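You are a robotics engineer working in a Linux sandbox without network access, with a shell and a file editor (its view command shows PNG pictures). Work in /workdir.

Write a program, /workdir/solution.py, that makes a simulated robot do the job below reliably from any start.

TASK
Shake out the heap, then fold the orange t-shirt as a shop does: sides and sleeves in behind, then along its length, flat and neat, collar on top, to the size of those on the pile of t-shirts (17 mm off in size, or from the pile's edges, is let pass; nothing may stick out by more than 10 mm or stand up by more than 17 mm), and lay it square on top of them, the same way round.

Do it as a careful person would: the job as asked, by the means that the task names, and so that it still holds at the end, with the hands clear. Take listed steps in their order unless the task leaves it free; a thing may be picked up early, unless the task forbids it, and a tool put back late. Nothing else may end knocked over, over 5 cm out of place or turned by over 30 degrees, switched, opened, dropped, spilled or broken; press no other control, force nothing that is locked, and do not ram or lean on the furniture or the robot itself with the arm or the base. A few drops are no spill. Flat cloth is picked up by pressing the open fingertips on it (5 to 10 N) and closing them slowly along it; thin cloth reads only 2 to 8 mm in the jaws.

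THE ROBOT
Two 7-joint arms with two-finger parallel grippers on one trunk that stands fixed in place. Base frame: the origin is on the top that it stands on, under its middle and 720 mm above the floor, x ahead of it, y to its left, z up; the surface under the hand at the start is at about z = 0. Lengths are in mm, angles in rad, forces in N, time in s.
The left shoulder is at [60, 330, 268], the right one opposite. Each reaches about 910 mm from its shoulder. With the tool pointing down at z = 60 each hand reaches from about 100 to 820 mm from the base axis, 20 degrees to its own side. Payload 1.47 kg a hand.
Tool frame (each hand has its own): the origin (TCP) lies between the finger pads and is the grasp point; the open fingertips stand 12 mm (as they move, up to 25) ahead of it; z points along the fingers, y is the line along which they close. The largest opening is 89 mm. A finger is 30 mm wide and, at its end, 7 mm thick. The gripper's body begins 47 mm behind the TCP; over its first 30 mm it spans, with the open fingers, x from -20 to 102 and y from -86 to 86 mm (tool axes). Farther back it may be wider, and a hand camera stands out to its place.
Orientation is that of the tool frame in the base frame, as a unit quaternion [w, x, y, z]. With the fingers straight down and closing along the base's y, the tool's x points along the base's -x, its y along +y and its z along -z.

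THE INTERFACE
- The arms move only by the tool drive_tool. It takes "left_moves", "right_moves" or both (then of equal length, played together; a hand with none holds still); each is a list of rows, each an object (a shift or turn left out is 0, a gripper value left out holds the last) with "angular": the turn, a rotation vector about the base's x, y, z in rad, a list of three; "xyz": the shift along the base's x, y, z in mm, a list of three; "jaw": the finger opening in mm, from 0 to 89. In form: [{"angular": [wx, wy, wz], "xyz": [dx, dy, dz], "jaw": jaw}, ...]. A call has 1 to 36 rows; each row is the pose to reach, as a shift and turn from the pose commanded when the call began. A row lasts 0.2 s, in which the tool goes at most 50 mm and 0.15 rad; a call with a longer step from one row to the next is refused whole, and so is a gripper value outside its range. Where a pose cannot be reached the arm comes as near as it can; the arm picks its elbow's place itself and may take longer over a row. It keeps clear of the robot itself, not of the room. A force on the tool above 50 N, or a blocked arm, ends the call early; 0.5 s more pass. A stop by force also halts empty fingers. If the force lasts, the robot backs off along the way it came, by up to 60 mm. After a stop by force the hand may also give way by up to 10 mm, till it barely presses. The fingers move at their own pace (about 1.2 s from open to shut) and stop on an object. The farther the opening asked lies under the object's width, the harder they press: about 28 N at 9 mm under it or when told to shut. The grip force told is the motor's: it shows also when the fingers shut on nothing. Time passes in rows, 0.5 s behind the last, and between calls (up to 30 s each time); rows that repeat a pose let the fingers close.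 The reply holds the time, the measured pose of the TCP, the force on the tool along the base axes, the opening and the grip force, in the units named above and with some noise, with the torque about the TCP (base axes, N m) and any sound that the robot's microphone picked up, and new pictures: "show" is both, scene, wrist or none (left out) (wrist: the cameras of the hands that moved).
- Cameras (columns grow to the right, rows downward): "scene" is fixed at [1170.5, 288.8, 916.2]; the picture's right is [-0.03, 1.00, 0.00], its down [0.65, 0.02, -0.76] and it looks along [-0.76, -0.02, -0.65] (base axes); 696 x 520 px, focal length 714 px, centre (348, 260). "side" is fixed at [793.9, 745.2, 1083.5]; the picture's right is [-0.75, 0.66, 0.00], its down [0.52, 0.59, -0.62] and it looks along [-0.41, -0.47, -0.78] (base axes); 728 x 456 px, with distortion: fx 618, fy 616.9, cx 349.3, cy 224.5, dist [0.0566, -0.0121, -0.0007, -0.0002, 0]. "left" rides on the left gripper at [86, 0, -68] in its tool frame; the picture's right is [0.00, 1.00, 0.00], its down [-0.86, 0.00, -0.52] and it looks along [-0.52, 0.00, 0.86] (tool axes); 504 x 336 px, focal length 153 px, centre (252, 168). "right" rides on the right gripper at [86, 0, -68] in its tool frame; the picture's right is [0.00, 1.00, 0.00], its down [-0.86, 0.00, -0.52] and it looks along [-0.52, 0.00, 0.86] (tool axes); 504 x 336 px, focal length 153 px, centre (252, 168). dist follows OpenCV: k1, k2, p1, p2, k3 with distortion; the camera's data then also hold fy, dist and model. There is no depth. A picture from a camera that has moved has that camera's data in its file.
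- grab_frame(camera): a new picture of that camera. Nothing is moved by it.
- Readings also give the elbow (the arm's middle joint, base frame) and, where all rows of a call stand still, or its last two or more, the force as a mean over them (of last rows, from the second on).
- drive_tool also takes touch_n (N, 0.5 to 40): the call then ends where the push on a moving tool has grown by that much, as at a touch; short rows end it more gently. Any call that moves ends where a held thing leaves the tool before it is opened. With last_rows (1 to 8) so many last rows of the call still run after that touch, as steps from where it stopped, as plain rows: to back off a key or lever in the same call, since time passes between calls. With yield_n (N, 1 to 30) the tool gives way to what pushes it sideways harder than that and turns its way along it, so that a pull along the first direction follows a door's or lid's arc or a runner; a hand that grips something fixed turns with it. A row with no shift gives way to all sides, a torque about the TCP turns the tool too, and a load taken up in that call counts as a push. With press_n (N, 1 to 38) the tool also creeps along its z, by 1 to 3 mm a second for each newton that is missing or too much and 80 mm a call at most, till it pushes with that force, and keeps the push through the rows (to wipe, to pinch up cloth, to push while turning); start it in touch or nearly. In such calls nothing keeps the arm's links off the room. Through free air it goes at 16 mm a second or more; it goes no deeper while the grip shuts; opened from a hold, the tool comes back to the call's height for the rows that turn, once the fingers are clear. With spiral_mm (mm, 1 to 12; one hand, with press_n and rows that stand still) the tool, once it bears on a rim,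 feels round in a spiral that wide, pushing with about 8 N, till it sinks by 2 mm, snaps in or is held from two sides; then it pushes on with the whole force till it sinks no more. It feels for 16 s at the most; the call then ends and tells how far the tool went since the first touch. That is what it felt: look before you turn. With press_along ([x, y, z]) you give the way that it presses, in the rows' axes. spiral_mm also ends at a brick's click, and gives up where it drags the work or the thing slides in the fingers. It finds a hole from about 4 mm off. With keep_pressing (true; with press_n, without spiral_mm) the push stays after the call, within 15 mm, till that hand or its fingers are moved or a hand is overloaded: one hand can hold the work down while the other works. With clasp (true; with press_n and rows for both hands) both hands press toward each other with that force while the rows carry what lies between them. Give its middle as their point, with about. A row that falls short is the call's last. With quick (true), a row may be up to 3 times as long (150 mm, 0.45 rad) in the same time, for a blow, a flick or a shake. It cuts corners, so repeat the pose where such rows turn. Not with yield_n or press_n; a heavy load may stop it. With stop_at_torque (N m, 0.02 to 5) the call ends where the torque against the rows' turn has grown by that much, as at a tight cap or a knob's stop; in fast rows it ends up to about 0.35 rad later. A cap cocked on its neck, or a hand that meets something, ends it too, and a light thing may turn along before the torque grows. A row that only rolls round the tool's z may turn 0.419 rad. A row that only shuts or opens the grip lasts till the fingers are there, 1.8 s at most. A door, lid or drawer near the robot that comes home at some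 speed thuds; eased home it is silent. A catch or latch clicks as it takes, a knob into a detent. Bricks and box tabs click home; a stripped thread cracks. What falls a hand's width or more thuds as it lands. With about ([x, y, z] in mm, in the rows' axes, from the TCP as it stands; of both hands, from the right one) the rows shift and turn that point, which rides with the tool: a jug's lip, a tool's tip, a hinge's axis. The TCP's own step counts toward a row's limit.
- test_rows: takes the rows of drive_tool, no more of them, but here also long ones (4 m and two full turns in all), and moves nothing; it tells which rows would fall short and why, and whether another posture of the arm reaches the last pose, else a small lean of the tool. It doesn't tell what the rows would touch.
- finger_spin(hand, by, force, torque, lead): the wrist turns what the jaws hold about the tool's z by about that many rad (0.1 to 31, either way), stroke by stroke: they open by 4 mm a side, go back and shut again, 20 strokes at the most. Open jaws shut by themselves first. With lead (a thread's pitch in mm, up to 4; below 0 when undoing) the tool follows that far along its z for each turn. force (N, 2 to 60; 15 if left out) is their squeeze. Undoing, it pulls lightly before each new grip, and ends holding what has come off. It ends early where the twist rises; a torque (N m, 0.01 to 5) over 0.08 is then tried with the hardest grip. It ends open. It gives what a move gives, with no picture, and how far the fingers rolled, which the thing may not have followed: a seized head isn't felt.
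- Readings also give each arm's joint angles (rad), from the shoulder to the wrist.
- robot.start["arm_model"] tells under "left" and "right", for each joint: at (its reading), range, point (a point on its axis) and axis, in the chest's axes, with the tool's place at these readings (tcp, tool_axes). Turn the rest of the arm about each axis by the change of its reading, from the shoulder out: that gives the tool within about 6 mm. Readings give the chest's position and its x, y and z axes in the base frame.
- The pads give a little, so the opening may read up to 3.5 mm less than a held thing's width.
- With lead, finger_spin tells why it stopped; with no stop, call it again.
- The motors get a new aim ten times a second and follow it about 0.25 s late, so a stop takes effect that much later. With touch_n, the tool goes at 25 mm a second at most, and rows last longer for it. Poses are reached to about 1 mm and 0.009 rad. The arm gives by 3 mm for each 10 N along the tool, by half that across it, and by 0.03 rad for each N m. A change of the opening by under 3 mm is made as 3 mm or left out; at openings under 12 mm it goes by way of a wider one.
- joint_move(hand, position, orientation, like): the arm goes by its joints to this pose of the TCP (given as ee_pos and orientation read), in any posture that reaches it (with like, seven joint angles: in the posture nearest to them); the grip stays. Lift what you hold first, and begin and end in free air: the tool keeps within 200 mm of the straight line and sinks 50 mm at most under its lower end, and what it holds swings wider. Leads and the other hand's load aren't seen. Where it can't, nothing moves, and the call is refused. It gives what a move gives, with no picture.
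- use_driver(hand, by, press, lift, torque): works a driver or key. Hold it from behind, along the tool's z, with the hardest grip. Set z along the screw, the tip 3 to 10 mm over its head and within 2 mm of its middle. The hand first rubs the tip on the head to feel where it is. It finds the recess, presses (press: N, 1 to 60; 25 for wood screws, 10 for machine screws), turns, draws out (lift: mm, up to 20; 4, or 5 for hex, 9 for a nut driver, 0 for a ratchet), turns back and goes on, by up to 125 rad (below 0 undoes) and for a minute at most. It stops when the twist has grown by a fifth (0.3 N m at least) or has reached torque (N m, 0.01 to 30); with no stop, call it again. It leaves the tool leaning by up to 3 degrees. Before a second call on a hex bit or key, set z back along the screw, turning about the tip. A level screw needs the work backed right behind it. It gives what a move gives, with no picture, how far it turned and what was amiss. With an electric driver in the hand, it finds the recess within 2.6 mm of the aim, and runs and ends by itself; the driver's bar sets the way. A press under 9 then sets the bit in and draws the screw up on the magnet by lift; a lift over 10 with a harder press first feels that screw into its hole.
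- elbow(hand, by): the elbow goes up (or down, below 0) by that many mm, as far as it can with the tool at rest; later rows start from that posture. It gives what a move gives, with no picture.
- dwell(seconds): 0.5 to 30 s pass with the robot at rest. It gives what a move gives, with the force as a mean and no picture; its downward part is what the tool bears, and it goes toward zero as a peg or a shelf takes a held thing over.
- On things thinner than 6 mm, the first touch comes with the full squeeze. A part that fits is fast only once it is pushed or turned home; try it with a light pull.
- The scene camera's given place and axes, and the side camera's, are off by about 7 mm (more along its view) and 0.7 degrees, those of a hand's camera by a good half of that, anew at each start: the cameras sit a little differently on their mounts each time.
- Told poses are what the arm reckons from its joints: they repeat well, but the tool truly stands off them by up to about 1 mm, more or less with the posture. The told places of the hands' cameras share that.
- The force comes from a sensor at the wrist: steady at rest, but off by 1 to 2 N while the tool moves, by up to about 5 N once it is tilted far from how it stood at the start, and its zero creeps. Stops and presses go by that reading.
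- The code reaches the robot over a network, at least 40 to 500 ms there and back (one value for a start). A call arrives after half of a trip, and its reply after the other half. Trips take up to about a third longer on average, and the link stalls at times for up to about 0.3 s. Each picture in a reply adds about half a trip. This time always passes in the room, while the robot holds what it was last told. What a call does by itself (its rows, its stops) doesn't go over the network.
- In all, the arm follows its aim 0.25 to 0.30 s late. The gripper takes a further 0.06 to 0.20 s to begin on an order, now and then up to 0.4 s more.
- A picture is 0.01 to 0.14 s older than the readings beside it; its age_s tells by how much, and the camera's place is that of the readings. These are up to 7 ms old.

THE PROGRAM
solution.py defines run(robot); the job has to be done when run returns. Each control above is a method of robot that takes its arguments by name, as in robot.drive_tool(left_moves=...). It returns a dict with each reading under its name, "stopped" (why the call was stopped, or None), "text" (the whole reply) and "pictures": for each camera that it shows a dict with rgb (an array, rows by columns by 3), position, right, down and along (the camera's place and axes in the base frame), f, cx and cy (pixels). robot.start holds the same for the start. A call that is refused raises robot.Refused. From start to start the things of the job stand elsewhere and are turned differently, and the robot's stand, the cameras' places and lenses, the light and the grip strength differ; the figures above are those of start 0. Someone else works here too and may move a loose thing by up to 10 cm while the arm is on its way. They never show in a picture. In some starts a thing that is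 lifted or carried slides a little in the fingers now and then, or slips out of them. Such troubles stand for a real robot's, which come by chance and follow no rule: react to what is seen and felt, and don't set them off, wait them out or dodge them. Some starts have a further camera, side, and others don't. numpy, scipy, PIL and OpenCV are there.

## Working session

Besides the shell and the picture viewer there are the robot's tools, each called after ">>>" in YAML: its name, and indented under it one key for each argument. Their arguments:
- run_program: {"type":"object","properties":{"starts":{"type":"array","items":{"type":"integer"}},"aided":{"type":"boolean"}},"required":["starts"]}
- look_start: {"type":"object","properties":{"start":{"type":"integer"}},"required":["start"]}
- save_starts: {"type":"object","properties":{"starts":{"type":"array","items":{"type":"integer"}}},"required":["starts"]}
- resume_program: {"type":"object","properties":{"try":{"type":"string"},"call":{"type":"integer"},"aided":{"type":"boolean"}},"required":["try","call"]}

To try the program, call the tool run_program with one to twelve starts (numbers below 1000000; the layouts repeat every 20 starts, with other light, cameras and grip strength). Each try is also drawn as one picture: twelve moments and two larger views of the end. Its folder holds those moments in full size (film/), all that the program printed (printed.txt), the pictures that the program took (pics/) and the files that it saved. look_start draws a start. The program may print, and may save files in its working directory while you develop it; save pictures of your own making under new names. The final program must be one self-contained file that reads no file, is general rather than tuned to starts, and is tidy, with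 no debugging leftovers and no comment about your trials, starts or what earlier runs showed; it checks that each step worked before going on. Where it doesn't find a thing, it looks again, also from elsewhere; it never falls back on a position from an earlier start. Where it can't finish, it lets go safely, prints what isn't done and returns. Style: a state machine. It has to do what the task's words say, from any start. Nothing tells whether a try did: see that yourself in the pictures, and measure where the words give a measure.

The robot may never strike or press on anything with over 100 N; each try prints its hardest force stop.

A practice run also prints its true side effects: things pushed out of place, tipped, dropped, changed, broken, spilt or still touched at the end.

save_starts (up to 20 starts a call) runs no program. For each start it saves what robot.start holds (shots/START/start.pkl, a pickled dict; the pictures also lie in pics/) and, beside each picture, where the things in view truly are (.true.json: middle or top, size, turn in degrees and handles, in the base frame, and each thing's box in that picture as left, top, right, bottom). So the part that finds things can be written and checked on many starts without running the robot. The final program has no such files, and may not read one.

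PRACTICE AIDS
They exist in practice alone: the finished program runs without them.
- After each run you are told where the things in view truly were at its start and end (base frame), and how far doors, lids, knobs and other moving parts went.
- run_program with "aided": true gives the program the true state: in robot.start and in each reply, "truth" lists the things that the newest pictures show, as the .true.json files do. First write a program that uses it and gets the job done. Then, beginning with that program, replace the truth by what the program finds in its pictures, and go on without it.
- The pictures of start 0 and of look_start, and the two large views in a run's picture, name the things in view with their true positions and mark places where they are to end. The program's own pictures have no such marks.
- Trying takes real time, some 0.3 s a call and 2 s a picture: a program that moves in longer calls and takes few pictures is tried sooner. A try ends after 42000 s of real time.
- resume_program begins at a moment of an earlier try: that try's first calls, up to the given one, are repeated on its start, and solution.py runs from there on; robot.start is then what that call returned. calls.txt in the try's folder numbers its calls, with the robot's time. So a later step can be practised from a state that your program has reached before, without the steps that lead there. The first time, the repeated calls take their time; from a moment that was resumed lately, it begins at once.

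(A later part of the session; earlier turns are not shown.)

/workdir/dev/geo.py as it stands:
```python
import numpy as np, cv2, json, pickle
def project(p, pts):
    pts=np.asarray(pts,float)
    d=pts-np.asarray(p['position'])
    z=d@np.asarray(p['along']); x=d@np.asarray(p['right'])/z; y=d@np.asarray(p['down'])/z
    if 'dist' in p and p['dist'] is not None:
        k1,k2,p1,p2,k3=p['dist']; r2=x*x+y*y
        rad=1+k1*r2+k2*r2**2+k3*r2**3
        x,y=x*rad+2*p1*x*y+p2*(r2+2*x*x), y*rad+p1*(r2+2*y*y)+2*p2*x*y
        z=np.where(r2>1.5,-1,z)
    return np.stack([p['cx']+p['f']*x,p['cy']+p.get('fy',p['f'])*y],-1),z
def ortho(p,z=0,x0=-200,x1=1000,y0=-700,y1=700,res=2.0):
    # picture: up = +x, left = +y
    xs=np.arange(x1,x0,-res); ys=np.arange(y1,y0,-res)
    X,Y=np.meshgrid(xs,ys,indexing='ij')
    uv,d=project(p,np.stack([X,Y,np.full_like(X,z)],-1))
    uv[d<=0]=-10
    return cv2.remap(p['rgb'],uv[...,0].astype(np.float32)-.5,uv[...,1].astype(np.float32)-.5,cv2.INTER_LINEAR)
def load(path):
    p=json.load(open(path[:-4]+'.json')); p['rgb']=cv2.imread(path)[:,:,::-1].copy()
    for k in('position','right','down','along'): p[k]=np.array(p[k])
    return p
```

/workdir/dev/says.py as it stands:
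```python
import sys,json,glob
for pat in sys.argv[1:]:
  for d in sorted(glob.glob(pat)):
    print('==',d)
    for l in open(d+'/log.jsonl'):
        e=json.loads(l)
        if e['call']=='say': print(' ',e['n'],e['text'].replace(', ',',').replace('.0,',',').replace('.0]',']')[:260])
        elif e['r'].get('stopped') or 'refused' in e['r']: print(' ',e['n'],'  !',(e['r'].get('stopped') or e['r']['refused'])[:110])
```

>>> run_program:
  starts: [0,3,62,67,33,4,14,37,26,49,51,55]
  aided: true

```text
start 0: the program ran to its end; ended at 549 s after 236 calls; force stops 0; side effects: none; picture: runs/013_start0/film.png
truly, at the start (base frame, mm): orange t-shirt middle [413.0, 303.0, 32.0], its own corners (two of the hem, then the upper outer ends) [[420.0, 224.0, 1.0], [410.0, 296.0, 1.0], [511.0, 355.0, 1.0], [338.0, 246.0, 1.0]], the middle of its top edge [434.0, 387.0, 5.0], 20% lying open; folded yellow t-shirt middle [435.0, -16.0, 31.0], turned -2.0 degrees; folded grey t-shirt middle [445.0, -5.0, 10.0], turned -5.0 degrees
truly, at the end (base frame, mm): orange t-shirt middle [436.0, -41.0, 60.0], its own corners (two of the hem, then the upper outer ends) [[416.0, 81.0, 60.0], [476.0, 49.0, 61.0], [434.0, -152.0, 1.0], [490.0, -44.0, 62.0]], the middle of its top edge [375.0, 27.0, 76.0], 28% lying open
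fold_sides: the fingers did not catch the cloth
fold_sides: the shirt or the pile has been moved
drag 70.0
stack: the fingers did not catch the cloth
Not done well: the shirt is folded, but it lies 23 mm off the pile's edges, and a part of it sticks out, and its front is not on top.

start 3: the program ran to its end; ended at 387 s after 159 calls; force stops 0; side effects: none; picture: runs/013_start3/film.png
truly, at the start (base frame, mm): orange t-shirt middle [400.0, 286.0, 32.0], its own corners (two of the hem, then the upper outer ends) [[406.0, 207.0, 1.0], [396.0, 279.0, 1.0], [497.0, 338.0, 1.0], [324.0, 229.0, 1.0]], the middle of its top edge [420.0, 370.0, 5.0], 21% lying open; folded yellow t-shirt middle [405.0, 4.0, 31.0], turned 0.0 degrees; folded grey t-shirt middle [414.0, 14.0, 10.0], turned -2.0 degrees
truly, at the end (base frame, mm): orange t-shirt middle [347.0, -45.0, 19.0], its own corners (two of the hem, then the upper outer ends) [[518.0, 139.0, 2.0], [211.0, 176.0, 10.0], [119.0, -126.0, 7.0], [506.0, -141.0, 1.0]], the middle of its top edge [335.0, -234.0, 2.0], 86% lying open
spread: the shirt or the pile has been moved
find_again: the pile is not to be seen
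find_again: the pile is not to be seen
find_again: the pile is not to be seen
find_again: the pile is not to be seen
find_again: the pile is not to be seen
find_again: the pile is not to be seen
find_again: the pile is not to be seen
find_again: the pile is not to be seen
Not done: the shirt is not spread out, folded or laid on the pile.

start 62: the program ran to its end; ended at 449 s after 178 calls; force stops 0; side effects: none; picture: runs/013_start62/film.png
truly, at the start (base frame, mm): orange t-shirt middle [658.0, 272.0, 32.0], its own corners (two of the hem, then the upper outer ends) [[683.0, 196.0, 1.0], [656.0, 264.0, 1.0], [741.0, 345.0, 1.0], [598.0, 199.0, 1.0]], the middle of its top edge [658.0, 359.0, 5.0], 21% lying open; apple middle [193.0, 554.0, 79.0], turned 58.0 degrees; apple middle [189.0, 653.0, 78.0], turned -37.0 degrees; folded yellow t-shirt middle [664.0, 16.0, 31.0], turned 2.0 degrees; apple middle [97.0, 554.0, 76.0], turned -161.0 degrees; folded grey t-shirt middle [670.0, 26.0, 10.0], turned -1.0 degrees; apple middle [97.0, 652.0, 78.0], turned 14.0 degrees; apple middle [192.0, 751.0, 76.0], turned -171.0 degrees; apple middle [2.0, 553.0, 79.0], turned 145.0 degrees
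truly, at the end (base frame, mm): orange t-shirt middle [688.0, 22.0, 61.0], its own corners (two of the hem, then the upper outer ends) [[612.0, 115.0, 71.0], [689.0, 114.0, 77.0], [657.0, -4.0, 81.0], [653.0, -49.0, 52.0]], the middle of its top edge [683.0, 79.0, 72.0], 25% lying open
drag 0.0
stack: the fingers did not catch the cloth
Not done well: the shirt is folded, but it lies 42 mm off the pile's edges, and a part of it sticks out, and its front is not on top.

start 67: the program ran to its end; ended at 462 s after 187 calls; force stops 0; side effects: none; picture: runs/013_start67/film.png
truly, at the start (base frame, mm): orange t-shirt middle [668.0, 273.0, 32.0], its own corners (two of the hem, then the upper outer ends) [[681.0, 195.0, 1.0], [666.0, 266.0, 1.0], [761.0, 333.0, 1.0], [598.0, 210.0, 1.0]], the middle of its top edge [682.0, 359.0, 5.0], 21% lying open; folded yellow t-shirt middle [612.0, 12.0, 31.0], turned 20.0 degrees; folded grey t-shirt middle [614.0, 25.0, 10.0], turned 18.0 degrees; apple middle [193.0, 554.0, 79.0], turned 58.0 degrees; apple middle [97.0, 554.0, 76.0], turned -161.0 degrees; apple middle [189.0, 653.0, 78.0], turned -37.0 degrees
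truly, at the end (base frame, mm): orange t-shirt middle [615.0, 13.0, 63.0], its own corners (two of the hem, then the upper outer ends) [[573.0, 103.0, 61.0], [636.0, 81.0, 61.0], [689.0, 31.0, 78.0], [639.0, 25.0, 73.0]], the middle of its top edge [575.0, 95.0, 68.0], 21% lying open
drag 140.0
stack: the fingers did not catch the cloth
Not done well: the shirt is folded, but it lies 54 mm off the pile's edges, and its size is not that of the others, and its front is not on top.

start 33: the program ran to its end; ended at 279 s after 105 calls; force stops 0; side effects: none; picture: runs/013_start33/film.png
truly, at the start (base frame, mm): orange t-shirt middle [532.0, -255.0, 32.0], its own corners (two of the hem, then the upper outer ends) [[454.0, -270.0, 1.0], [525.0, -253.0, 1.0], [593.0, -347.0, 1.0], [468.0, -186.0, 1.0]], the middle of its top edge [618.0, -268.0, 5.0], 20% lying open; folded yellow t-shirt middle [268.0, -253.0, 31.0], turned -87.0 degrees; folded grey t-shirt middle [281.0, -259.0, 10.0], turned -89.0 degrees
truly, at the end (base frame, mm): orange t-shirt middle [195.0, 10.0, 13.0], its own corners (two of the hem, then the upper outer ends) [[149.0, 283.0, 3.0], [292.0, 70.0, 2.0], [121.0, -132.0, 17.0], [369.0, 57.0, 9.0]], the middle of its top edge [222.0, -158.0, 2.0], 45% lying open; date stamp middle [800.0, 420.0, 339.0], turned 0.0 degrees
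shake_out: the heap does not come open
Not done: the shirt is not spread out, folded or laid on the pile.

start 4: the program ran to its end; ended at 497 s after 182 calls; force stops 0; side effects: none; picture: runs/013_start4/film.png
truly, at the start (base frame, mm): orange t-shirt middle [443.0, 93.0, 32.0], its own corners (two of the hem, then the upper outer ends) [[381.0, 44.0, 1.0], [436.0, 92.0, 1.0], [541.0, 41.0, 1.0], [354.0, 125.0, 1.0]], the middle of its top edge [525.0, 123.0, 5.0], 21% lying open; folded yellow t-shirt middle [220.0, -87.0, 31.0], turned -24.0 degrees; folded grey t-shirt middle [231.0, -79.0, 10.0], turned -26.0 degrees; apple middle [316.0, 609.0, 79.0], turned 13.0 degrees; apple middle [383.0, 681.0, 78.0], turned -82.0 degrees
truly, at the end (base frame, mm): orange t-shirt middle [212.0, -79.0, 61.0], its own corners (two of the hem, then the upper outer ends) [[231.0, 0.0, 95.0], [280.0, -21.0, 80.0], [258.0, -116.0, 59.0], [239.0, -83.0, 61.0]], the middle of its top edge [252.0, -27.0, 85.0], 22% lying open
fold_sides: the fingers did not catch the cloth
drag 250.0
stack: the fingers did not catch the cloth
stack: the fingers did not catch the cloth
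Not done well: the shirt is folded, but it lies 70 mm off the pile's edges, and its size is not that of the others, and a part of it sticks out, and its front is not on top.

start 14: the program ran to its end; ended at 457 s after 185 calls; force stops 0; side effects: none; picture: runs/013_start14/film.png
truly, at the start (base frame, mm): orange t-shirt middle [459.0, 12.0, 32.0], its own corners (two of the hem, then the upper outer ends) [[392.0, -29.0, 1.0], [452.0, 12.0, 1.0], [550.0, -51.0, 1.0], [374.0, 54.0, 1.0]], the middle of its top edge [544.0, 32.0, 5.0], 20% lying open; folded yellow t-shirt middle [225.0, -164.0, 31.0], turned -39.0 degrees; folded grey t-shirt middle [237.0, -157.0, 10.0], turned -42.0 degrees; apple middle [316.0, 538.0, 79.0], turned 13.0 degrees; apple middle [383.0, 611.0, 78.0], turned -82.0 degrees
truly, at the end (base frame, mm): orange t-shirt middle [284.0, 72.0, 15.0], its own corners (two of the hem, then the upper outer ends) [[180.0, 100.0, 4.0], [188.0, 21.0, 10.0], [293.0, 94.0, 7.0], [267.0, 113.0, 18.0]], the middle of its top edge [174.0, 97.0, 2.0], 26% lying open
drag 140.0
stack: the hands have no room to take the shirt there
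stack: the hands have no room to take the shirt there
stack: the hands have no room to take the shirt there
stack: the hands have no room to take the shirt there
stack: the hands have no room to take the shirt there
stack: the hands have no room to take the shirt there
stack: the hands have no room to take the shirt there
stack: the hands have no room to take the shirt there
stack: the hands have no room to take the shirt there
Not done: the shirt is not laid on the pile.

start 37: the program ran to its end; ended at 513 s after 203 calls; force stops 1, the hardest at 52 N; side effects: none; picture: runs/013_start37/film.png
truly, at the start (base frame, mm): orange t-shirt middle [447.0, 31.0, 32.0], its own corners (two of the hem, then the upper outer ends) [[400.0, -33.0, 1.0], [440.0, 28.0, 1.0], [555.0, 5.0, 1.0], [353.0, 38.0, 1.0]], the middle of its top edge [519.0, 81.0, 5.0], 20% lying open; folded yellow t-shirt middle [200.0, -139.0, 31.0], turned -28.0 degrees; folded grey t-shirt middle [210.0, -129.0, 10.0], turned -31.0 degrees; apple middle [316.0, 538.0, 79.0], turned 13.0 degrees; apple middle [383.0, 611.0, 78.0], turned -82.0 degrees
truly, at the end (base frame, mm): orange t-shirt middle [181.0, -149.0, 58.0], its own corners (two of the hem, then the upper outer ends) [[128.0, -44.0, 36.0], [263.0, -88.0, 70.0], [204.0, -180.0, 60.0], [105.0, -113.0, 55.0]], the middle of its top edge [224.0, -85.0, 71.0], 27% lying open
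drag 200.0
stack: the fingers did not catch the cloth
Not done well: the shirt is folded, but it lies 31 mm off the pile's edges, and a part of it sticks out, and its front is not on top.

start 26: the program ran to its end; ended at 389 s after 150 calls; force stops 0; side effects: none; picture: runs/013_start26/film.png
truly, at the start (base frame, mm): orange t-shirt middle [412.0, 58.0, 32.0], its own corners (two of the hem, then the upper outer ends) [[366.0, -7.0, 1.0], [405.0, 54.0, 1.0], [520.0, 35.0, 1.0], [317.0, 62.0, 1.0]], the middle of its top edge [482.0, 109.0, 5.0], 21% lying open; folded yellow t-shirt middle [244.0, -190.0, 31.0], turned -53.0 degrees; folded grey t-shirt middle [261.0, -195.0, 10.0], turned -55.0 degrees; apple middle [316.0, 538.0, 79.0], turned 13.0 degrees
truly, at the end (base frame, mm): orange t-shirt middle [231.0, -225.0, 56.0], its own corners (two of the hem, then the upper outer ends) [[257.0, -52.0, 49.0], [366.0, -163.0, 57.0], [270.0, -241.0, 49.0], [178.0, -227.0, 42.0]], the middle of its top edge [301.0, -233.0, 71.0], 31% lying open
drag 70.0
Not done well: the shirt is folded, but it lies 23 mm off the pile's edges, and its size is not that of the others, and a part of it sticks out, and its front is not on top.

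start 49: the program ran to its end; ended at 345 s after 137 calls; force stops 0; side effects: none; picture: runs/013_start49/film.png
truly, at the start (base frame, mm): orange t-shirt middle [485.0, 63.0, 32.0], its own corners (two of the hem, then the upper outer ends) [[427.0, 9.0, 1.0], [477.0, 62.0, 1.0], [587.0, 20.0, 1.0], [393.0, 86.0, 1.0]], the middle of its top edge [563.0, 101.0, 5.0], 21% lying open; folded yellow t-shirt middle [270.0, -174.0, 31.0], turned -50.0 degrees; folded grey t-shirt middle [286.0, -177.0, 10.0], turned -53.0 degrees; apple middle [387.0, 538.0, 79.0], turned 13.0 degrees
truly, at the end (base frame, mm): orange t-shirt middle [231.0, -228.0, 45.0], its own corners (two of the hem, then the upper outer ends) [[297.0, -101.0, 52.0], [362.0, -139.0, 65.0], [196.0, -292.0, 50.0], [153.0, -248.0, 48.0]], the middle of its top edge [172.0, -337.0, 5.0], 34% lying open
drag 250.0
Not done well: the shirt is folded, but it lies 70 mm off the pile's edges, and its size is not that of the others, and a part of it sticks out, and its front is not on top.

start 51: the program ran to its end; ended at 361 s after 136 calls; force stops 0; side effects: none; picture: runs/013_start51/film.png
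truly, at the start (base frame, mm): orange t-shirt middle [450.0, 73.0, 32.0], its own corners (two of the hem, then the upper outer ends) [[392.0, 19.0, 1.0], [443.0, 71.0, 1.0], [551.0, 27.0, 1.0], [359.0, 98.0, 1.0]], the middle of its top edge [530.0, 108.0, 5.0], 21% lying open; folded yellow t-shirt middle [269.0, -192.0, 31.0], turned -74.0 degrees; folded grey t-shirt middle [277.0, -194.0, 10.0], turned -76.0 degrees; apple middle [387.0, 538.0, 79.0], turned 13.0 degrees
truly, at the end (base frame, mm): orange t-shirt middle [263.0, -191.0, 60.0], its own corners (two of the hem, then the upper outer ends) [[274.0, -70.0, 54.0], [356.0, -224.0, 81.0], [262.0, -219.0, 57.0], [250.0, -196.0, 54.0]], the middle of its top edge [334.0, -180.0, 76.0], 24% lying open
drag 250.0
Not done well: the shirt is folded, but it lies 40 mm off the pile's edges, and its size is not that of the others, and a part of it sticks out, and its front is not on top.

start 55: the program ran to its end; ended at 493 s after 200 calls; force stops 0; side effects: none; picture: runs/013_start55/film.png
truly, at the start (base frame, mm): orange t-shirt middle [445.0, 65.0, 32.0], its own corners (two of the hem, then the upper outer ends) [[399.0, 1.0, 1.0], [438.0, 62.0, 1.0], [553.0, 42.0, 1.0], [351.0, 71.0, 1.0]], the middle of its top edge [515.0, 117.0, 5.0], 21% lying open; folded yellow t-shirt middle [302.0, -214.0, 31.0], turned -45.0 degrees; folded grey t-shirt middle [315.0, -213.0, 10.0], turned -47.0 degrees; apple middle [387.0, 538.0, 79.0], turned 13.0 degrees; apple middle [454.0, 611.0, 78.0], turned -82.0 degrees; apple middle [319.0, 606.0, 76.0], turned 154.0 degrees
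truly, at the end (base frame, mm): orange t-shirt middle [294.0, -226.0, 57.0], its own corners (two of the hem, then the upper outer ends) [[330.0, -120.0, 59.0], [383.0, -204.0, 73.0], [326.0, -246.0, 50.0], [276.0, -192.0, 53.0]], the middle of its top edge [358.0, -161.0, 63.0], 25% lying open
spread: a hand was stopped (stopped in row 17 (left hand): the arm was blocked (forearm on something outside); the commanded pose is now the measured one)
drag 250.0
stack: the fingertips find nothing to press on
stack: the fingers did not catch the cloth
Not done well: the shirt is folded, but it lies 28 mm off the pile's edges, and its size is not that of the others, and its front is not on top.
```

```bash
cd /workdir; python3 dev/says.py runs/013_start51 runs/013_start62 runs/013_start49 | cut -c1-230; COLS=6 OUT=1 python3 dev/strip.py view/a.png 520 1.9 -5: runs/013_start{51,62,49,26,67,55}; python3 - <<'EOF'
import subprocess
EOF
python3 dev/strip.py view/a.png 520 1.7 -5: runs/013_start{51,62,49,26}
```

```text
== runs/013_start51
  0 STATE survey t 0.0 real 0
  20 square_up {'origin': [267.9,-190.2],'angle': 18,'size': [215,177.7],'top': 0.0}
  20 square_up {'origin': [267.9,-190.4],'angle': 17.9,'size': [215,177.8],'top': 0.0}
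  20 STATE inspect t 34.4 real 150
  23 LOOK area 31725 print 0
  23 STATE shake_out t 38.5 real 166
  23 PLAN 20/-3 lr  from [[358,95],[547,37]] to [[109,53],[425,-176]] lean/pitch [[0,-0,0,-0],[0,-0,0,-0]]
  30 JAWS [6.8,4.9]
  34   ! stopped in row 12 (right hand): the force on the tool changed by as much as was asked; the commanded pose now 
  37 RELEASE jaws [6.8,4.9]
  38 STATE inspect t 80.6 real 3021
  43 LOOK area 85516 print 47
  43 STATE spread t 90.5 real 3075
  43 PLAN 11/77 lr  from [[249,190],[480,28]] to [[546,187],[487,-89]] lean/pitch [[0,0,0.5,-0],[0,-0.05,0.41,-0.08]]
  50 JAWS [3.6,3.2]
  54   ! stopped in row 7 (right hand): the force on the tool changed by as much as was asked; the commanded pose now l
  57 RELEASE jaws [3.2,2.9]
  58 STATE inspect t 154.1 real 4001
  63 TRUE z3 [[12,153,2],[15,-159,-9],[317,188,8],[321,-178,7],[429,10,2]] top 27.0 open 0.94
  63 LOOK area 141644 print 0
  63 fit_body {'origin': [527.3,37.6],'angle': 168.3,'width': 305,'reach': 427.4}
  63 STATE fold_sides t 165.7 real 4032
  63 PLAN 6/1 rl  from [[472,-82],[186,-75]] to [[489,1],[224,110]] lean/pitch [[0,0.15,0.58,-0.09],[0,0.22,0.7,0]]
  70 JAWS [3.2,2.9]
  73 RELEASE jaws [3.2,2.3]
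  74 STATE fold_sides t 190.5 real 4372
  79 TRUE z5 [[2,37,28],[1,-168,-9],[312,16,13],[309,-189,7],[417,-2,2]] top 34.0 open 0.73
  79 LOOK area 108227 print 0
  79 fit_strip {'origin': [534.8,52.1],'angle': 169.8,'width': 184,'reach': 431.4}
  79 PLAN 13/26 rl  from [[475,197],[246,293]] to [[458,106],[211,93]] lean/pitch [[0,0.26,0.72,-0.1],[0,0.01,-0.67,0.03]]
  87 JAWS [3.2,2.9]
  90 RELEASE jaws [3.2,2.9]
  91 STATE fold_sides t 224.8 real 4945
  96 TRUE z5 [[6,54,28],[59,-83,14],[313,41,12],[300,0,27],[416,1,2]] top 44.0 open 0.51
  96 LOOK area 76052 print 0
  96 fit_strip {'origin': [538.9,49.2],'angle': 169.8,'width': 180.6,'reach': 431.2}
  96 STATE fold_length t 236.5 real 4992
  96 PLAN 11/5 rl  from [[496,-8],[521,119]] to [[369,15],[392,142]] lean/pitch [[-0.17,0.1,0.61,-0.1],[-0.06,-0.27,0.87,-0.11]]
  103 JAWS [4.9,4.3]
  107 RELEASE jaws [4.9,4.3]
  108 STATE stack t 295.6 real 5852
  113 square_up {'origin': [267.8,-190.4],'angle': 18.3,'size': [215,177.6],'top': 0.0}
  113 square_up {'origin': [267.8,-190.4],'angle': 18.3,'size': [215,177.7],'top': 0.0}
  116 TRUE z10 [[196,50,4],[143,-97,2],[83,51,11],[70,11,26],[183,24,2]] top 44.0 open 0.27
  116 LOOK area 40347 print 0
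  116 square_up {'origin': [453.4,54.2],'angle': 171.3,'size': [217,196.8],'top': 0.0}
  116 PLAN 6/2 lr  from [[414,135],[379,-9]] to [[294,-105],[352,-240]] lean/pitch [[0.21,-0.14,-0.6,-0.18],[0.11,0.09,-0.6,0.18]]
  123   ! stopped in row 5 (left hand): the force on the tool changed by as much as was asked; the commanded pose now li
  124 JAWS [5.6,7.6]
  127 RELEASE jaws [5.6,6.5]
  128 STATE check t 342.5 real 6684
  133 TRUE z57 [[44,112,54],[73,-60,81],[-19,0,54],[-14,-25,57],[66,-11,76]] top 95.0 open 0.24
  133 LOOK area 31752 print 421
  133 square_up {'origin': [282.1,-182],'angle': 21.1,'size': [189.4,187.7],'top': 0.0}
== runs/013_start62
  0 STATE survey t 0.0 real 0
  20 square_up {'origin': [662.8,14.4],'angle': 93.2,'size': [217.4,178.4],'top': 0.0}
  20 square_up {'origin': [662.8,14.4],'angle': 93.2,'size': [217.4,178.3],'top': 0.0}
  20 STATE inspect t 33.0 real 131
  24 LOOK area 32000 print 0
  24 STATE shake_out t 39.2 real 167
  24 PLAN 5/-0 lr  from [[733,344],[602,196]] to [[422,126],[651,-190]] lean/pitch [[0,0,0,0],[-0,0,0,0]]
  31 JAWS [3.6,5.1]
  35   ! stopped in row 14 (left hand): the force on the tool changed by as much as was asked; the commanded pose now l
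  38 RELEASE jaws [3.6,4.8]
  39 STATE inspect t 88.5 real 3310
  44 LOOK area 89379 print 0
  44 STATE spread t 95.6 real 3338
  44 PLAN 15/-9 lr  from [[311,-31],[458,-265]] to [[404,-111],[126,-111]] lean/pitch [[0,-0,0.5,0],[0,0,-0.5,0]]
  51 JAWS [3.2,2.9]
  55   ! stopped in row 7 (left hand): the force on the tool changed by as much as was asked; the commanded pose now li
  58 RELEASE jaws [3.2,3.2]
  59 STATE inspect t 161.3 real 4249
  64 LOOK area 143438 print 1782
  64 STATE spread t 168.2 real 4277
  64 PLAN 17/21 lr  from [[403,-113],[121,-114]] to [[520,150],[239,120]] lean/pitch [[0,-0,0.5,0],[0,-0,0.5,0]]
  71 JAWS [3.6,3.2]
  75   ! stopped in row 6 (right hand): the force on the tool changed by as much as was asked; the commanded pose now l
  78 RELEASE jaws [3.2,3.2]
  79 STATE inspect t 205.8 real 4995
  84 TRUE z3 [[6,156,12],[14,-162,2],[336,239,8],[328,-162,1],[429,11,2]] top 28.0 open 0.95
  84 LOOK area 146473 print 0
  84 fit_body {'origin': [381.8,153.5],'angle': -83.2,'width': 324,'reach': 435.0}
  84 STATE fold_sides t 214.1 real 5027
  84 PLAN 13/5 lr  from [[522,140],[632,-127]] to [[420,128],[374,-158]] lean/pitch [[0,0.22,-0.69,0],[0,0.22,0.69,-0.03]]
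  91 JAWS [2.1,3.2]
  94 RELEASE jaws [2.1,3.2]
  95 STATE fold_sides t 242.1 real 5469
  100 TRUE z5 [[0,23,18],[2,-165,2],[326,-64,21],[320,-171,1],[423,-1,4]] top 28.0 open 0.72
  100 LOOK area 110092 print 0
  100 fit_strip {'origin': [379,155.7],'angle': -84.6,'width': 184,'reach': 437.4}
  100 PLAN 13/5 lr  from [[249,88],[234,-177]] to [[348,97],[414,-160]] lean/pitch [[0,-0.13,0.7,0],[0,0,-0.7,0]]
  106 JAWS [4,2.9]
  109 RELEASE jaws [4,2.9]
  110 STATE fold_sides t 269.8 real 5833
  115 TRUE z5 [[3,30,18],[8,-22,20],[315,-23,32],[328,-40,20],[426,11,2]] top 39.0 open 0.51
  115 LOOK area 77353 print 0
  115 fit_strip {'origin': [384.5,158.7],'angle': -85,'width': 179.4,'reach': 438.8}
  115 STATE fold_length t 276.4 real 5858
  115 PLAN 9/1 rl  from [[448,142],[326,126]] to [[482,-253],[360,-264]] lean/pitch [[0.1,-0.25,-0.7,-0.25],[-0.1,-0.25,0.7,-0.25]]
  122   ! stopped in row 4 (left hand): the force on the tool changed by as much as was asked; the commanded pose now li
  123 JAWS [4.4,4.4]
  126 RELEASE jaws [4.4,4.4]
  127 STATE stack t 331.5 real 6482
  133 square_up {'origin': [663.1,13.4],'angle': 93.3,'size': [216.4,177.8],'top': 0.0}
  133 square_up {'origin': [663.2,13.4],'angle': 93.3,'size': [216.4,177.8],'top': 0.0}
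  137 TRUE z10 [[444,26,5],[443,-25,5],[353,-30,25],[353,-43,12],[440,15,2]] top 40.0 open 0.27
  137 LOOK area 39002 print 0
  137 square_up {'origin': [409.5,-181.3],'angle': -80.3,'size': [219.4,184.7],'top': 0.0}
  137 PLAN 9/4 lr  from [[354,-254],[488,-241]] to [[592,72],[726,90]] lean/pitch [[0.19,-0.22,-0.39,-0.16],[-0.2,-0.22,0.38,-0.28]]
  147 JAWS [54.3,54]
  147 SETBACK stack the fingers did not catch the cloth
  148 STATE stack t 383.4 real 6982
  154 square_up {'origin': [663.2,14.1],'angle': 93.3,'size': [215.4,177.9],'top': 0.0}
  154 square_up {'origin': [663.2,14.1],'angle': 93.3,'size': [215.4,178.1],'top': 0.0}
  158 TRUE z10 [[440,30,4],[430,-36,7],[349,-30,26],[351,-44,13],[436,15,2]] top 39.0 open 0.26
  158 LOOK area 38648 print 0
  158 square_up {'origin': [408.9,-177.8],'angle': -81.1,'size': [216.4,185],'top': 0.0}
  158 PLAN 11/5 lr  from [[351,-241],[486,-231]] to [[593,64],[727,82]] lean/pitch [[0.18,-0.21,-0.35,-0.25],[-0.2,-0.22,0.31,-0.25]]
  166 JAWS [7.6,6.1]
  169 RELEASE jaws [6.5,5.5]
  170 STATE check t 434.8 real 7621
  175 TRUE z57 [[104,45,71],[98,-31,77],[-62,14,52],[-18,7,81],[64,-23,72]] top 122.0 open 0.25
  175 LOOK area 35836 print 2
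  175 square_up {'origin': [673.2,34.7],'angle': 81.2,'size': [225.3,181.6],'top': 0.0}
== runs/013_start49
  0 STATE survey t 0.0 real 0
  20 square_up {'origin': [267.3,-175.1],'angle': 41.3,'size': [214,175.9],'top': 0.0}
  20 square_up {'origin': [267.5,-175],'angle': 41.2,'size': [212.4,176.1],'top': 0.0}
  20 STATE inspect t 33.5 real 124
  24 LOOK area 30980 print 0
  24 STATE shake_out t 39.8 real 153
  24 PLAN 20/-3 lr  from [[393,82],[582,26]] to [[79,98],[395,-131]] lean/pitch [[0,-0,0,-0],[0,-0,0,-0]]
  31 JAWS [5.9,4]
  35   ! stopped in row 13 (left hand): the force on the tool changed by as much as was asked; the commanded pose now l
  38 RELEASE jaws [5.9,3.5]
  39 STATE inspect t 79.1 real 3013
  44 LOOK area 87523 print 0
  44 STATE spread t 86.9 real 3061
  44 PLAN 10/42 lr  from [[212,247],[445,90]] to [[501,202],[443,-73]] lean/pitch [[0,0,0.5,-0],[0,0.01,-0.3,0.25]]
  51 JAWS [3.3,3.3]
  55   ! stopped in row 7 (left hand): the force on the tool changed by as much as was asked; the commanded pose now li
  59 RELEASE jaws [2.9,3.3]
  60 STATE inspect t 156.9 real 4146
  65 TRUE z3 [[14,163,2],[27,-154,2],[322,191,1],[330,-170,7],[428,12,2]] top 34.0 open 0.91
  65 LOOK area 141584 print 0
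  65 fit_body {'origin': [486.6,54.9],'angle': 168.9,'width': 324,'reach': 433.0}
  65 STATE fold_sides t 164.8 real 4174
  65 PLAN 13/1 rl  from [[431,-75],[112,-60]] to [[451,28],[150,135]] lean/pitch [[0,-0.15,0.61,-0.15],[0,0,0.7,0]]
  72 JAWS [2.9,2.4]
  75 RELEASE jaws [2.9,2.4]
  76 STATE fold_sides t 188.8 real 4637
  81 TRUE z5 [[8,23,16],[17,-160,2],[317,-1,17],[319,-181,7],[421,-3,2]] top 35.0 open 0.73
  81 LOOK area 109739 print 0
  81 fit_strip {'origin': [492.7,57.3],'angle': 168.9,'width': 184,'reach': 438.0}
  81 PLAN 13/32 rl  from [[489,195],[206,299]] to [[470,100],[168,108]] lean/pitch [[0,-0.15,-0.7,0],[0,0,-0.7,0.02]]
  88 JAWS [2.9,2.4]
  91 RELEASE jaws [2.9,2.4]
  92 STATE fold_sides t 221.3 real 5115
  97 TRUE z5 [[14,26,15],[12,-31,16],[321,18,19],[315,-3,22],[424,1,2]] top 43.0 open 0.53
  97 LOOK area 78010 print 0
  97 fit_strip {'origin': [495.8,55.2],'angle': 169.4,'width': 183,'reach': 437.4}
  97 STATE fold_length t 229.8 real 5147
  97 PLAN 2/2 rl r:room 2@9.0 from [[455,-2],[484,124]] to [[320,24],[343,150]] lean/pitch [[-0.1,0.31,0.77,0.17],[-0.1,-0.18,0.68,-0.28]]
  104 JAWS [3.5,4]
  107 RELEASE jaws [3.3,4]
  108 STATE stack t 283.3 real 5734
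  113 square_up {'origin': [267.5,-174.2],'angle': 40.9,'size': [214.4,176.7],'top': 0.0}
  113 square_up {'origin': [267.5,-174.2],'angle': 40.9,'size': [214.4,176.7],'top': 0.0}
  116 TRUE z10 [[187,24,5],[193,-27,2],[82,10,17],[80,-12,22],[181,-9,2]] top 40.0 open 0.26
  116 LOOK area 39053 print 0
  116 square_up {'origin': [407.8,74.7],'angle': 167.8,'size': [219,187],'top': 0.0}
  116 PLAN 4/2 lr  from [[350,157],[331,21]] to [[278,-74],[360,-184]] lean/pitch [[0.24,-0.25,-0.6,-0.21],[0.08,0.03,-0.59,0.22]]
  124   ! stopped in row 4 (left hand): the force on the tool changed by as much as was asked; the commanded pose now li
  125 JAWS [4.8,6.4]
  128 RELEASE jaws [4.8,4.8]
  129 STATE check t 329.1 real 6467
  134 TRUE z57 [[70,36,52],[94,-35,65],[-135,19,48],[-131,-42,50],[-179,-60,5]] top 89.0 open 0.34
  134 LOOK area 44244 print 0
  134 square_up {'origin': [249.6,-196.8],'angle': 59.2,'size': [270.4,171.5],'top': 0.0}
```

View /workdir/view/a.png

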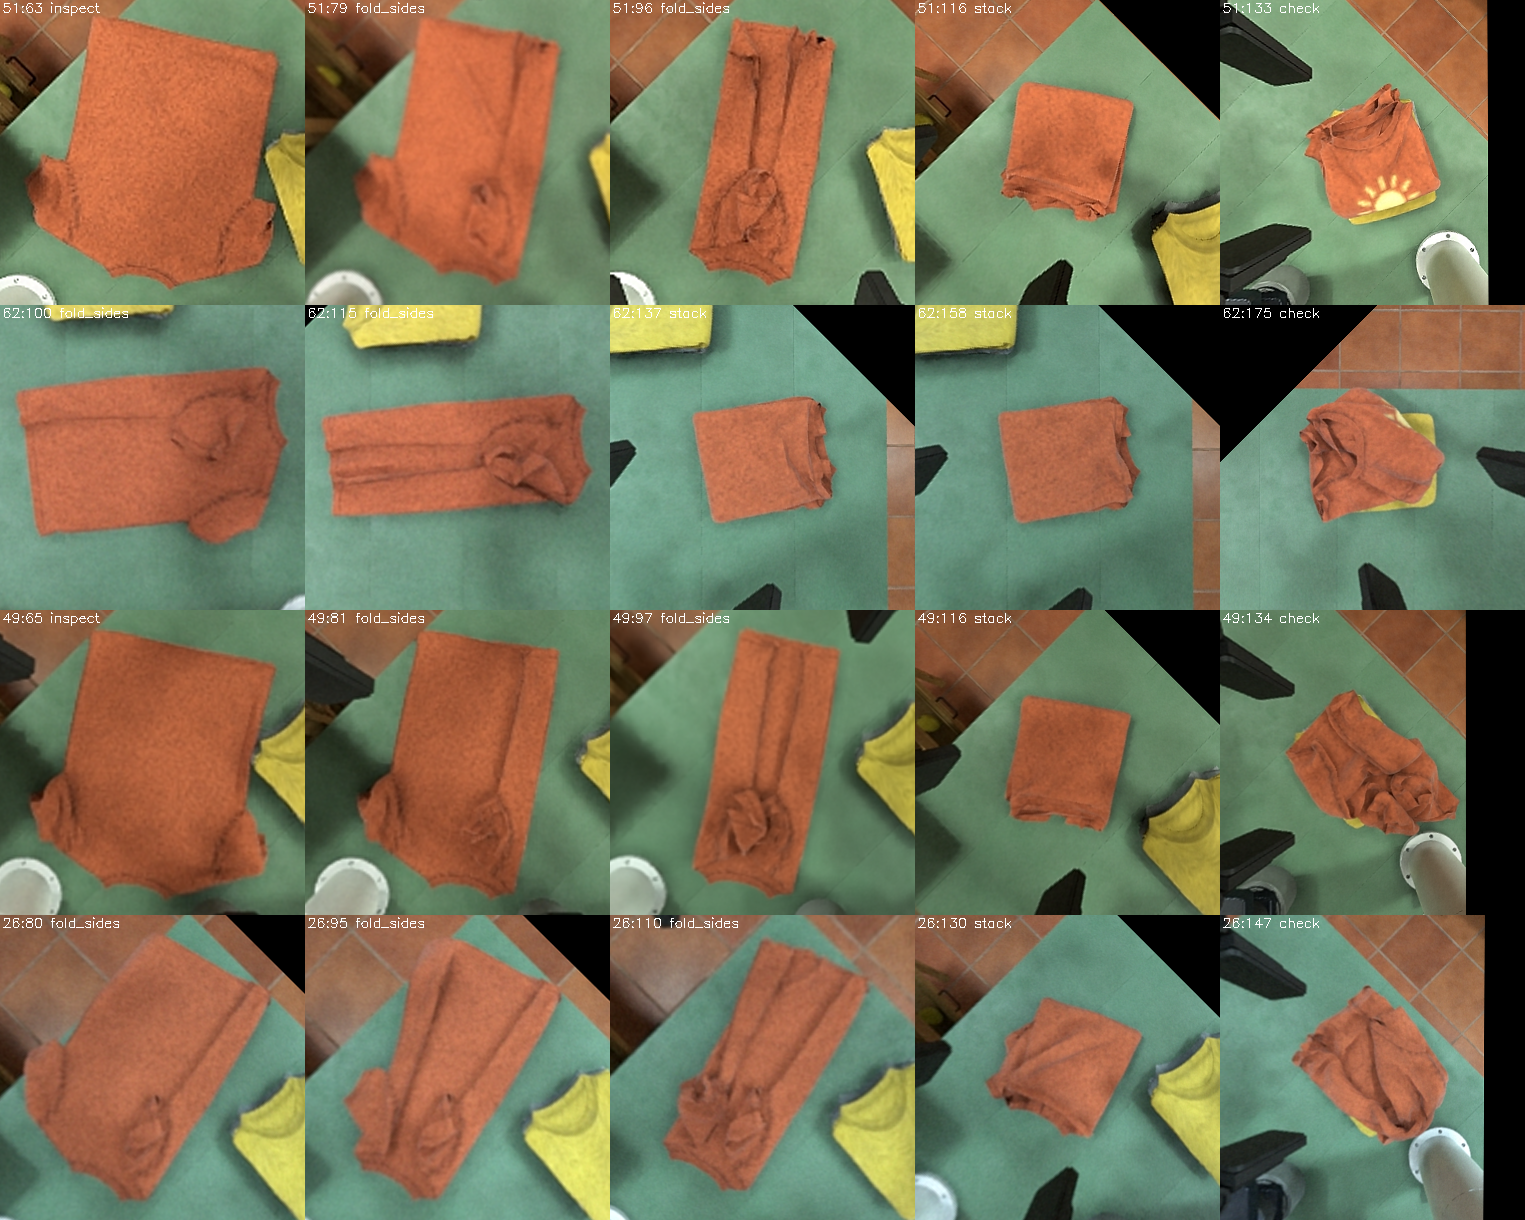

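```bash
cd /workdir; cat dev/seq.py dev/calls.py; python3 dev/strip.py view/b.png 420 1.5 -4: runs/013_start{67,55,4,37,0}; for s in 67 55 4 37 0 26; do python3 dev/says.py runs/013_start$s | sed -n '/STATE fold_length/,$p' | grep -v "square_up.*17[5-9]\.[0-9]\],'top" | cut -c1-200; done
```

```text
"""seq.py out run first last cam [scale] [crop x0,y0,x1,y1] : the pictures of one camera between two calls"""
import sys,os; sys.path.insert(0,'/workdir/dev')
from strip import *
def seq(d,a,b,cams,crop=None,k=1.):
    E,F=picfiles(d); out=[]
    for cam in cams:
        for n,g in F.items():
            for f in g:
                if a<=n<=b and f.endswith(cam+'.png'):
                    im=cv2.imread(f)
                    if crop: im=im[crop[1]:crop[3],crop[0]:crop[2]]
                    im=cv2.resize(im,None,fx=k,fy=k,interpolation=cv2.INTER_CUBIC); cv2.putText(im,f"{d.split('start')[-1]}:{n} {cam}",(2,12),0,.45,(255,255,255),1); out.append(im)
    return out
def sheet(ims,cols,out):
    h=max(i.shape[0] for i in ims); w=max(i.shape[1] for i in ims)
    ims=[np.pad(i,((0,h-i.shape[0]),(0,w-i.shape[1]),(0,0))) for i in ims]; ims+=[ims[0]*0]*(-len(ims)%cols)
    cv2.imwrite(out,np.vstack([np.hstack(ims[i:i+cols]) for i in range(0,len(ims),cols)]))
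import sys,json,numpy as np
d,a,b=sys.argv[1],int(sys.argv[2]),int(sys.argv[3])
for l in open(d+'/log.jsonl'):
    e=json.loads(l)
    if not a<=e['n']<=b: continue
    if e['call']=='say': print('   ',e['text'][:200]); continue
    r=e['r']; k=e['args']; o={x:y for x,y in k.items() if 'moves' not in x and x not in('like','orientation','position','press_along')}
    n=max([len(v) for x,v in k.items() if 'moves' in x]+[0])
    if e['call'] in('grab_frame','test_rows') or 'refused' in r: continue
    f=lambda v:' '.join(f'{x:.0f}' for x in v)
    print(e['n'],e['call'][:5],n,''.join(x[0] for x in k if 'moves' in x),o or '','t',r['t'],'|',' | '.join(f"{f(r[h+'_ee_pos'])} F {f(r[h+'_wrist_force'])} w {r[h+'_width']}" for h in('left','right')),(r.get('stopped') or '')[:70])
  127 STATE fold_length t 309.8 real 5692
  127 PLAN 10/1 lr  from [[367,76],[254,33]] to [[473,-146],[365,-198]] lean/pitch [[0.1,-0.31,-0.65,-0.45],[0.1,0.25,-0.71,0.21]]
  134 JAWS [2.7,3.6]
  137 RELEASE jaws [3.1,3.6]
  138 STATE stack t 362.0 real 6227
  147 TRUE z10 [[283,32,6],[299,-31,6],[216,64,11],[228,16,20],[307,-29,2]] top 50.0 open 0.28
  147 LOOK area 41337 print 0
  147 square_up {'origin': [377.7,-109.8],'angle': -72.2,'size': [225.4,194.2],'top': 0.0}
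  147 PLAN 10/2 lr  from [[466,-148],[330,-196]] to [[655,95],[519,47]] lean/pitch [[-0.23,-0.24,0.6,-0.19],[-0.14,0.23,0.6,0.2]]
  156 JAWS [54.4,53.5]
  156 SETBACK stack the fingers did not catch the cloth
  157 STATE stack t 400.9 real 6659
  166 TRUE z10 [[267,30,7],[291,-27,7],[205,64,11],[219,15,21],[294,-26,2]] top 47.0 open 0.26
  166 LOOK area 39013 print 0
  166 square_up {'origin': [374.7,-100.3],'angle': -70,'size': [214.4,192.2],'top': 0.0}
  166 PLAN 12/4 lr  from [[458,-122],[328,-181]] to [[659,81],[523,40]] lean/pitch [[-0.24,-0.26,0.6,-0.2],[-0.21,0.17,0.61,0.2]]
  173   ! stopped in row 4 (right hand): the force on the tool changed by as much as was asked; the commanded pose now l
  174 JAWS [7.6,6.7]
  177 RELEASE jaws [8,6.7]
  178 STATE check t 446.3 real 7459
  184 TRUE z57 [[100,1,61],[57,-49,61],[4,-32,73],[-9,-81,78],[92,2,68]] top 94.0 open 0.21
  184 LOOK area 31057 print 376
  184 square_up {'origin': [601.3,28.1],'angle': 107.8,'size': [171,198.5],'top': 0.0}
  123 STATE fold_length t 299.8 real 5909
  123 PLAN 9/6 rl  from [[467,8],[487,139]] to [[328,31],[350,162]] lean/pitch [[-0.1,0.28,0.72,0.03],[-0.1,-0.17,0.68,-0.28]]
  130 JAWS [3.2,2.9]
  133 RELEASE jaws [3.2,2.9]
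  134 STATE stack t 352.1 real 6546
  142 TRUE z10 [[188,36,16],[198,-50,11],[117,28,16],[103,-49,20],[194,-1,2]] top 40.0 open 0.27
  142 LOOK area 38590 print 0
  142 square_up {'origin': [410.8,90.1],'angle': 169.4,'size': [216.4,186],'top': 0.0}
  142 PLAN 8/2 lr  from [[357,169],[329,36]] to [[293,-119],[395,-210]] lean/pitch [[0.25,-0.23,-0.62,-0.24],[0.13,0.13,-0.6,0.24]]
  152 JAWS [54.4,54.1]
  152 SETBACK stack the fingertips find nothing to press on
  153 STATE stack t 389.1 real 6961
  161 TRUE z10 [[189,38,12],[199,-51,9],[117,28,16],[103,-49,20],[194,-1,2]] top 39.0 open 0.27
  161 LOOK area 38599 print 0
  161 square_up {'origin': [410.8,90.1],'angle': 169.1,'size': [217.4,185.4],'top': 0.0}
  161 PLAN 8/2 lr  from [[365,168],[334,36]] to [[288,-126],[391,-214]] lean/pitch [[0.25,-0.23,-0.62,-0.25],[0.13,0.13,-0.6,0.24]]
  169   ! stopped in row 3 (left hand): the force on the tool changed by as much as was asked; the commanded pose now li
  171 JAWS [60.2,60.5]
  171 SETBACK stack the fingers did not catch the cloth
  172 STATE stack t 431.6 real 7365
  180 TRUE z10 [[177,40,11],[204,-58,7],[125,14,16],[116,-64,20],[208,-4,2]] top 49.0 open 0.28
  180 LOOK area 39386 print 0
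  180 square_up {'origin': [398.5,111.9],'angle': 182.1,'size': [218.9,188.1],'top': 0.0}
  180 PLAN 8/6 lr  from [[345,179],[348,41]] to [[283,-130],[384,-223]] lean/pitch [[0.15,-0.24,-0.62,-0.24],[0.27,0.24,-0.59,0.22]]
  187   ! stopped in row 3 (right hand): the force on the tool changed by as much as was asked; the commanded pose now l
  188 JAWS [6.7,6.4]
  191 RELEASE jaws [6.7,6.4]
  192 STATE check t 477.2 real 7933
  197 TRUE z57 [[91,41,59],[67,-55,73],[2,31,53],[-3,-42,50],[81,-7,63]] top 92.0 open 0.25
  197 LOOK area 33532 print 472
  197 square_up {'origin': [297.3,-220],'angle': 40.5,'size': [199.9,191.4],'top': 0.0}
  107 STATE fold_length t 265.4 real 5266
  107 PLAN 11/3 rl  from [[448,18],[478,119]] to [[320,53],[348,154]] lean/pitch [[-0.1,0.28,0.64,0.3],[-0.1,-0.41,0.68,-0.48]]
  114 JAWS [3.9,4.4]
  117 RELEASE jaws [3.9,4.7]
  118 STATE stack t 322.6 real 5907
  126 TRUE z10 [[180,14,8],[187,-19,7],[87,53,20],[115,25,15],[191,-2,2]] top 51.0 open 0.26
  126 LOOK area 36648 print 0
  126 square_up {'origin': [405.2,84.8],'angle': 163.7,'size': [220,174.7],'top': 0.0}
  126 PLAN 6/4 lr  from [[364,162],[316,46]] to [[186,-7],[305,-44]] lean/pitch [[0.2,-0.41,-0.52,-0.43],[0.08,0.02,-0.62,0.44]]
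  133   ! stopped in row 4 (left hand): the force on the tool changed by as much as was asked; the commanded pose now li
  135 JAWS [54.1,53.6]
  135 SETBACK stack the fingers did not catch the cloth
  136 STATE stack t 367.1 real 6397
  144 TRUE z10 [[180,18,7],[193,-16,4],[83,43,20],[116,20,15],[195,5,2]] top 46.0 open 0.26
  144 LOOK area 37019 print 0
  144 square_up {'origin': [401.5,95.4],'angle': 171.7,'size': [220.9,174.6],'top': 0.0}
  144 PLAN -7/5 lr l:joint -5@11.0 r:room -1@0.0 r:pile -7@2.0 from [[348,166],[333,43]] to [[186,-6],[300,-57]] lean/pitch [[0.2,-0.05,-0.42,-0.7],[-0.17,-0.42,0.6,-0.25]]
  151   ! stopped in row 3 (left hand): the force on the tool changed by as much as was asked; the commanded pose now li
  153 JAWS [60.1,59.5]
  153 SETBACK stack the fingers did not catch the cloth
  154 STATE stack t 416.2 real 6869
  162 TRUE z10 [[167,11,9],[183,-20,5],[73,35,20],[107,14,16],[180,2,2]] top 46.0 open 0.24
  162 LOOK area 35593 print 0
  162 PLAN -4/5 lr l:joint 1@11.0 r:joint 1@1.0 r:pile -4@1.0 from [[375,169],[358,45]] to [[180,-20],[296,-68]] lean/pitch [[0.14,-0.03,-0.15,-0.59],[-0.18,-0.29,0.6,-0.25]]
  169   ! stopped in row 4 (right hand): the force on the tool changed by as much as was asked; the commanded pose now l
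  170 JAWS [8.1,6.8]
  173 RELEASE jaws [7.5,7.3]
  174 STATE check t 478.2 real 7631
  179 TRUE z57 [[86,24,95],[86,-29,80],[13,-16,61],[-10,-47,59],[69,-6,85]] top 105.0 open 0.22
  179 LOOK area 29174 print 261
  179 square_up {'origin': [223.7,-57.1],'angle': 53,'size': [195,166.6],'top': 0.0}
  142 STATE fold_length t 345.0 real 6563
  142 PLAN 10/1 rl  from [[404,-36],[464,77]] to [[243,46],[301,160]] lean/pitch [[-0.1,0.24,0.7,0.24],[-0.1,-0.24,0.7,-0.24]]
  149 JAWS [3.9,3.9]
  152 RELEASE jaws [3.9,3.9]
  153 STATE stack t 401.9 real 7193
  162 TRUE z10 [[232,37,7],[193,-109,2],[131,29,11],[136,-88,19],[235,-6,2]] top 52.0 open 0.27
  162 LOOK area 40808 print 0
  162 square_up {'origin': [335.9,75.7],'angle': 154,'size': [215.4,198.2],'top': 0.0}
  162 PLAN -1/4 lr l:room -1@3.5 arms 3@3.3 from [[313,169],[245,37]] to [[157,-50],[292,-113]] lean/pitch [[-0.22,0.32,0.5,0.47],[0.2,0.41,-0.68,0.4]]
  170   ! stopped in row 3 (left hand): the force on the tool changed by as much as was asked; the commanded pose now li
  172 JAWS [54,54.3]
  172 SETBACK stack the fingers did not catch the cloth
  173 STATE stack t 446.7 real 7583
  181 TRUE z10 [[235,34,6],[196,-114,2],[133,28,11],[140,-91,18],[239,-7,2]] top 45.0 open 0.28
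  181 LOOK area 40743 print 0
  181 square_up {'origin': [335.7,77.2],'angle': 153.2,'size': [216.3,199.4],'top': 0.0}
  181 PLAN 11/3 lr  from [[328,165],[254,35]] to [[150,-63],[287,-123]] lean/pitch [[0.2,0.05,-0.67,-0.43],[0.21,0.38,-0.63,0.3]]
  190   ! stopped in row 3 (left hand): the force on the tool changed by as much as was asked; the commanded pose now li
  191   ! stopped in row 2 (left hand): the force on the tool passed its limit at 52 N (the readings are from after the 
  191 JAWS [7.2,6.3]
  194 RELEASE jaws [4.5,4.8]
  195 STATE check t 495.1 real 8197
  200 TRUE z57 [[53,103,36],[74,-37,70],[-19,93,55],[-35,-26,60],[59,-1,71]] top 93.0 open 0.27
  200 LOOK area 38538 print 333
  200 square_up {'origin': [192.6,-125],'angle': 53.5,'size': [223.4,196],'top': 0.0}
  171 STATE fold_length t 404.2 real 7376
  171 PLAN 12/7 lr  from [[288,127],[158,131]] to [[272,-187],[142,-180]] lean/pitch [[0.1,-0.18,-0.63,-0.32],[-0.09,-0.21,0.59,-0.55]]
  179 JAWS [4.8,3.6]
  182 RELEASE jaws [4,3.2]
  183 STATE stack t 449.9 real 7755
  192 TRUE z10 [[366,49,5],[374,-15,8],[232,110,16],[256,21,25],[377,16,2]] top 52.0 open 0.27
  192 LOOK area 39845 print 0
  192 square_up {'origin': [210.9,-120.2],'angle': -86.1,'size': [210.3,200],'top': 0.0}
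  192 PLAN 12/8 lr  from [[140,-187],[289,-167]] to [[384,50],[534,45]] lean/pitch [[-0.16,-0.12,0.57,-0.31],[-0.2,-0.32,0.44,-0.37]]
  201   ! stopped in row 4 (right hand): the force on the tool changed by as much as was asked; the commanded pose now l
  203 JAWS [54.4,54]
  203 SETBACK stack the fingers did not catch the cloth
  204 STATE stack t 488.6 real 8044
  215 TRUE z10 [[358,51,7],[369,-17,4],[228,108,15],[250,19,26],[377,10,2]] top 52.0 open 0.27
  215 LOOK area 40588 print 0
  215 square_up {'origin': [208.5,-117.3],'angle': -86.7,'size': [216.4,200.1],'top': 0.0}
  215 PLAN 7/8 lr  from [[286,-157],[137,-174]] to [[534,38],[384,41]] lean/pitch [[-0.25,-0.33,0.61,-0.19],[-0.22,0.07,0.53,0.19]]
  222   ! stopped in row 4 (right hand): the force on the tool changed by as much as was asked; the commanded pose now l
  223 JAWS [5.2,6.8]
  226 RELEASE jaws [4.4,7.6]
  227 STATE check t 535.0 real 8537
  233 TRUE z57 [[91,42,60],[57,-17,61],[-142,30,1],[-36,-29,62],[38,84,76]] top 105.0 open 0.28
  233 LOOK area 38434 print 0
  233 square_up {'origin': [446.1,-27.5],'angle': 92.4,'size': [219.4,190.4],'top': 0.0}
  110 STATE fold_length t 273.3 real 5526
  110 PLAN 16/1 rl  from [[496,-111],[551,33]] to [[216,48],[291,180]] lean/pitch [[-0.1,0.15,0.7,0.16],[-0.1,-0.15,0.7,-0.16]]
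  117 JAWS [3.6,4.3]
  120 RELEASE jaws [3.1,4.3]
  121 STATE stack t 327.0 real 6132
  130 TRUE z10 [[369,62,6],[368,-107,7],[284,50,15],[289,-107,16],[375,5,2]] top 47.0 open 0.28
  130 LOOK area 40160 print 0
  130 square_up {'origin': [309.8,75.2],'angle': 148,'size': [220.4,194.8],'top': 0.0}
  130 PLAN 6/1 lr  from [[285,176],[222,45]] to [[254,-87],[332,-210]] lean/pitch [[0.21,-0.29,-0.6,-0.18],[0.21,0.08,-0.6,0.18]]
  137   ! stopped in row 4 (left hand): the force on the tool changed by as much as was asked; the commanded pose now li
  138 JAWS [4.8,6]
  141 RELEASE jaws [4.3,5.2]
  142 STATE check t 374.2 real 6935
  147 TRUE z57 [[99,98,49],[114,-57,57],[-72,10,42],[-9,-58,49],[20,-71,71]] top 92.0 open 0.31
  147 LOOK area 44881 print 0
  147 square_up {'origin': [245.9,-207.2],'angle': 41.4,'size': [246,190.7],'top': 0.0}
```

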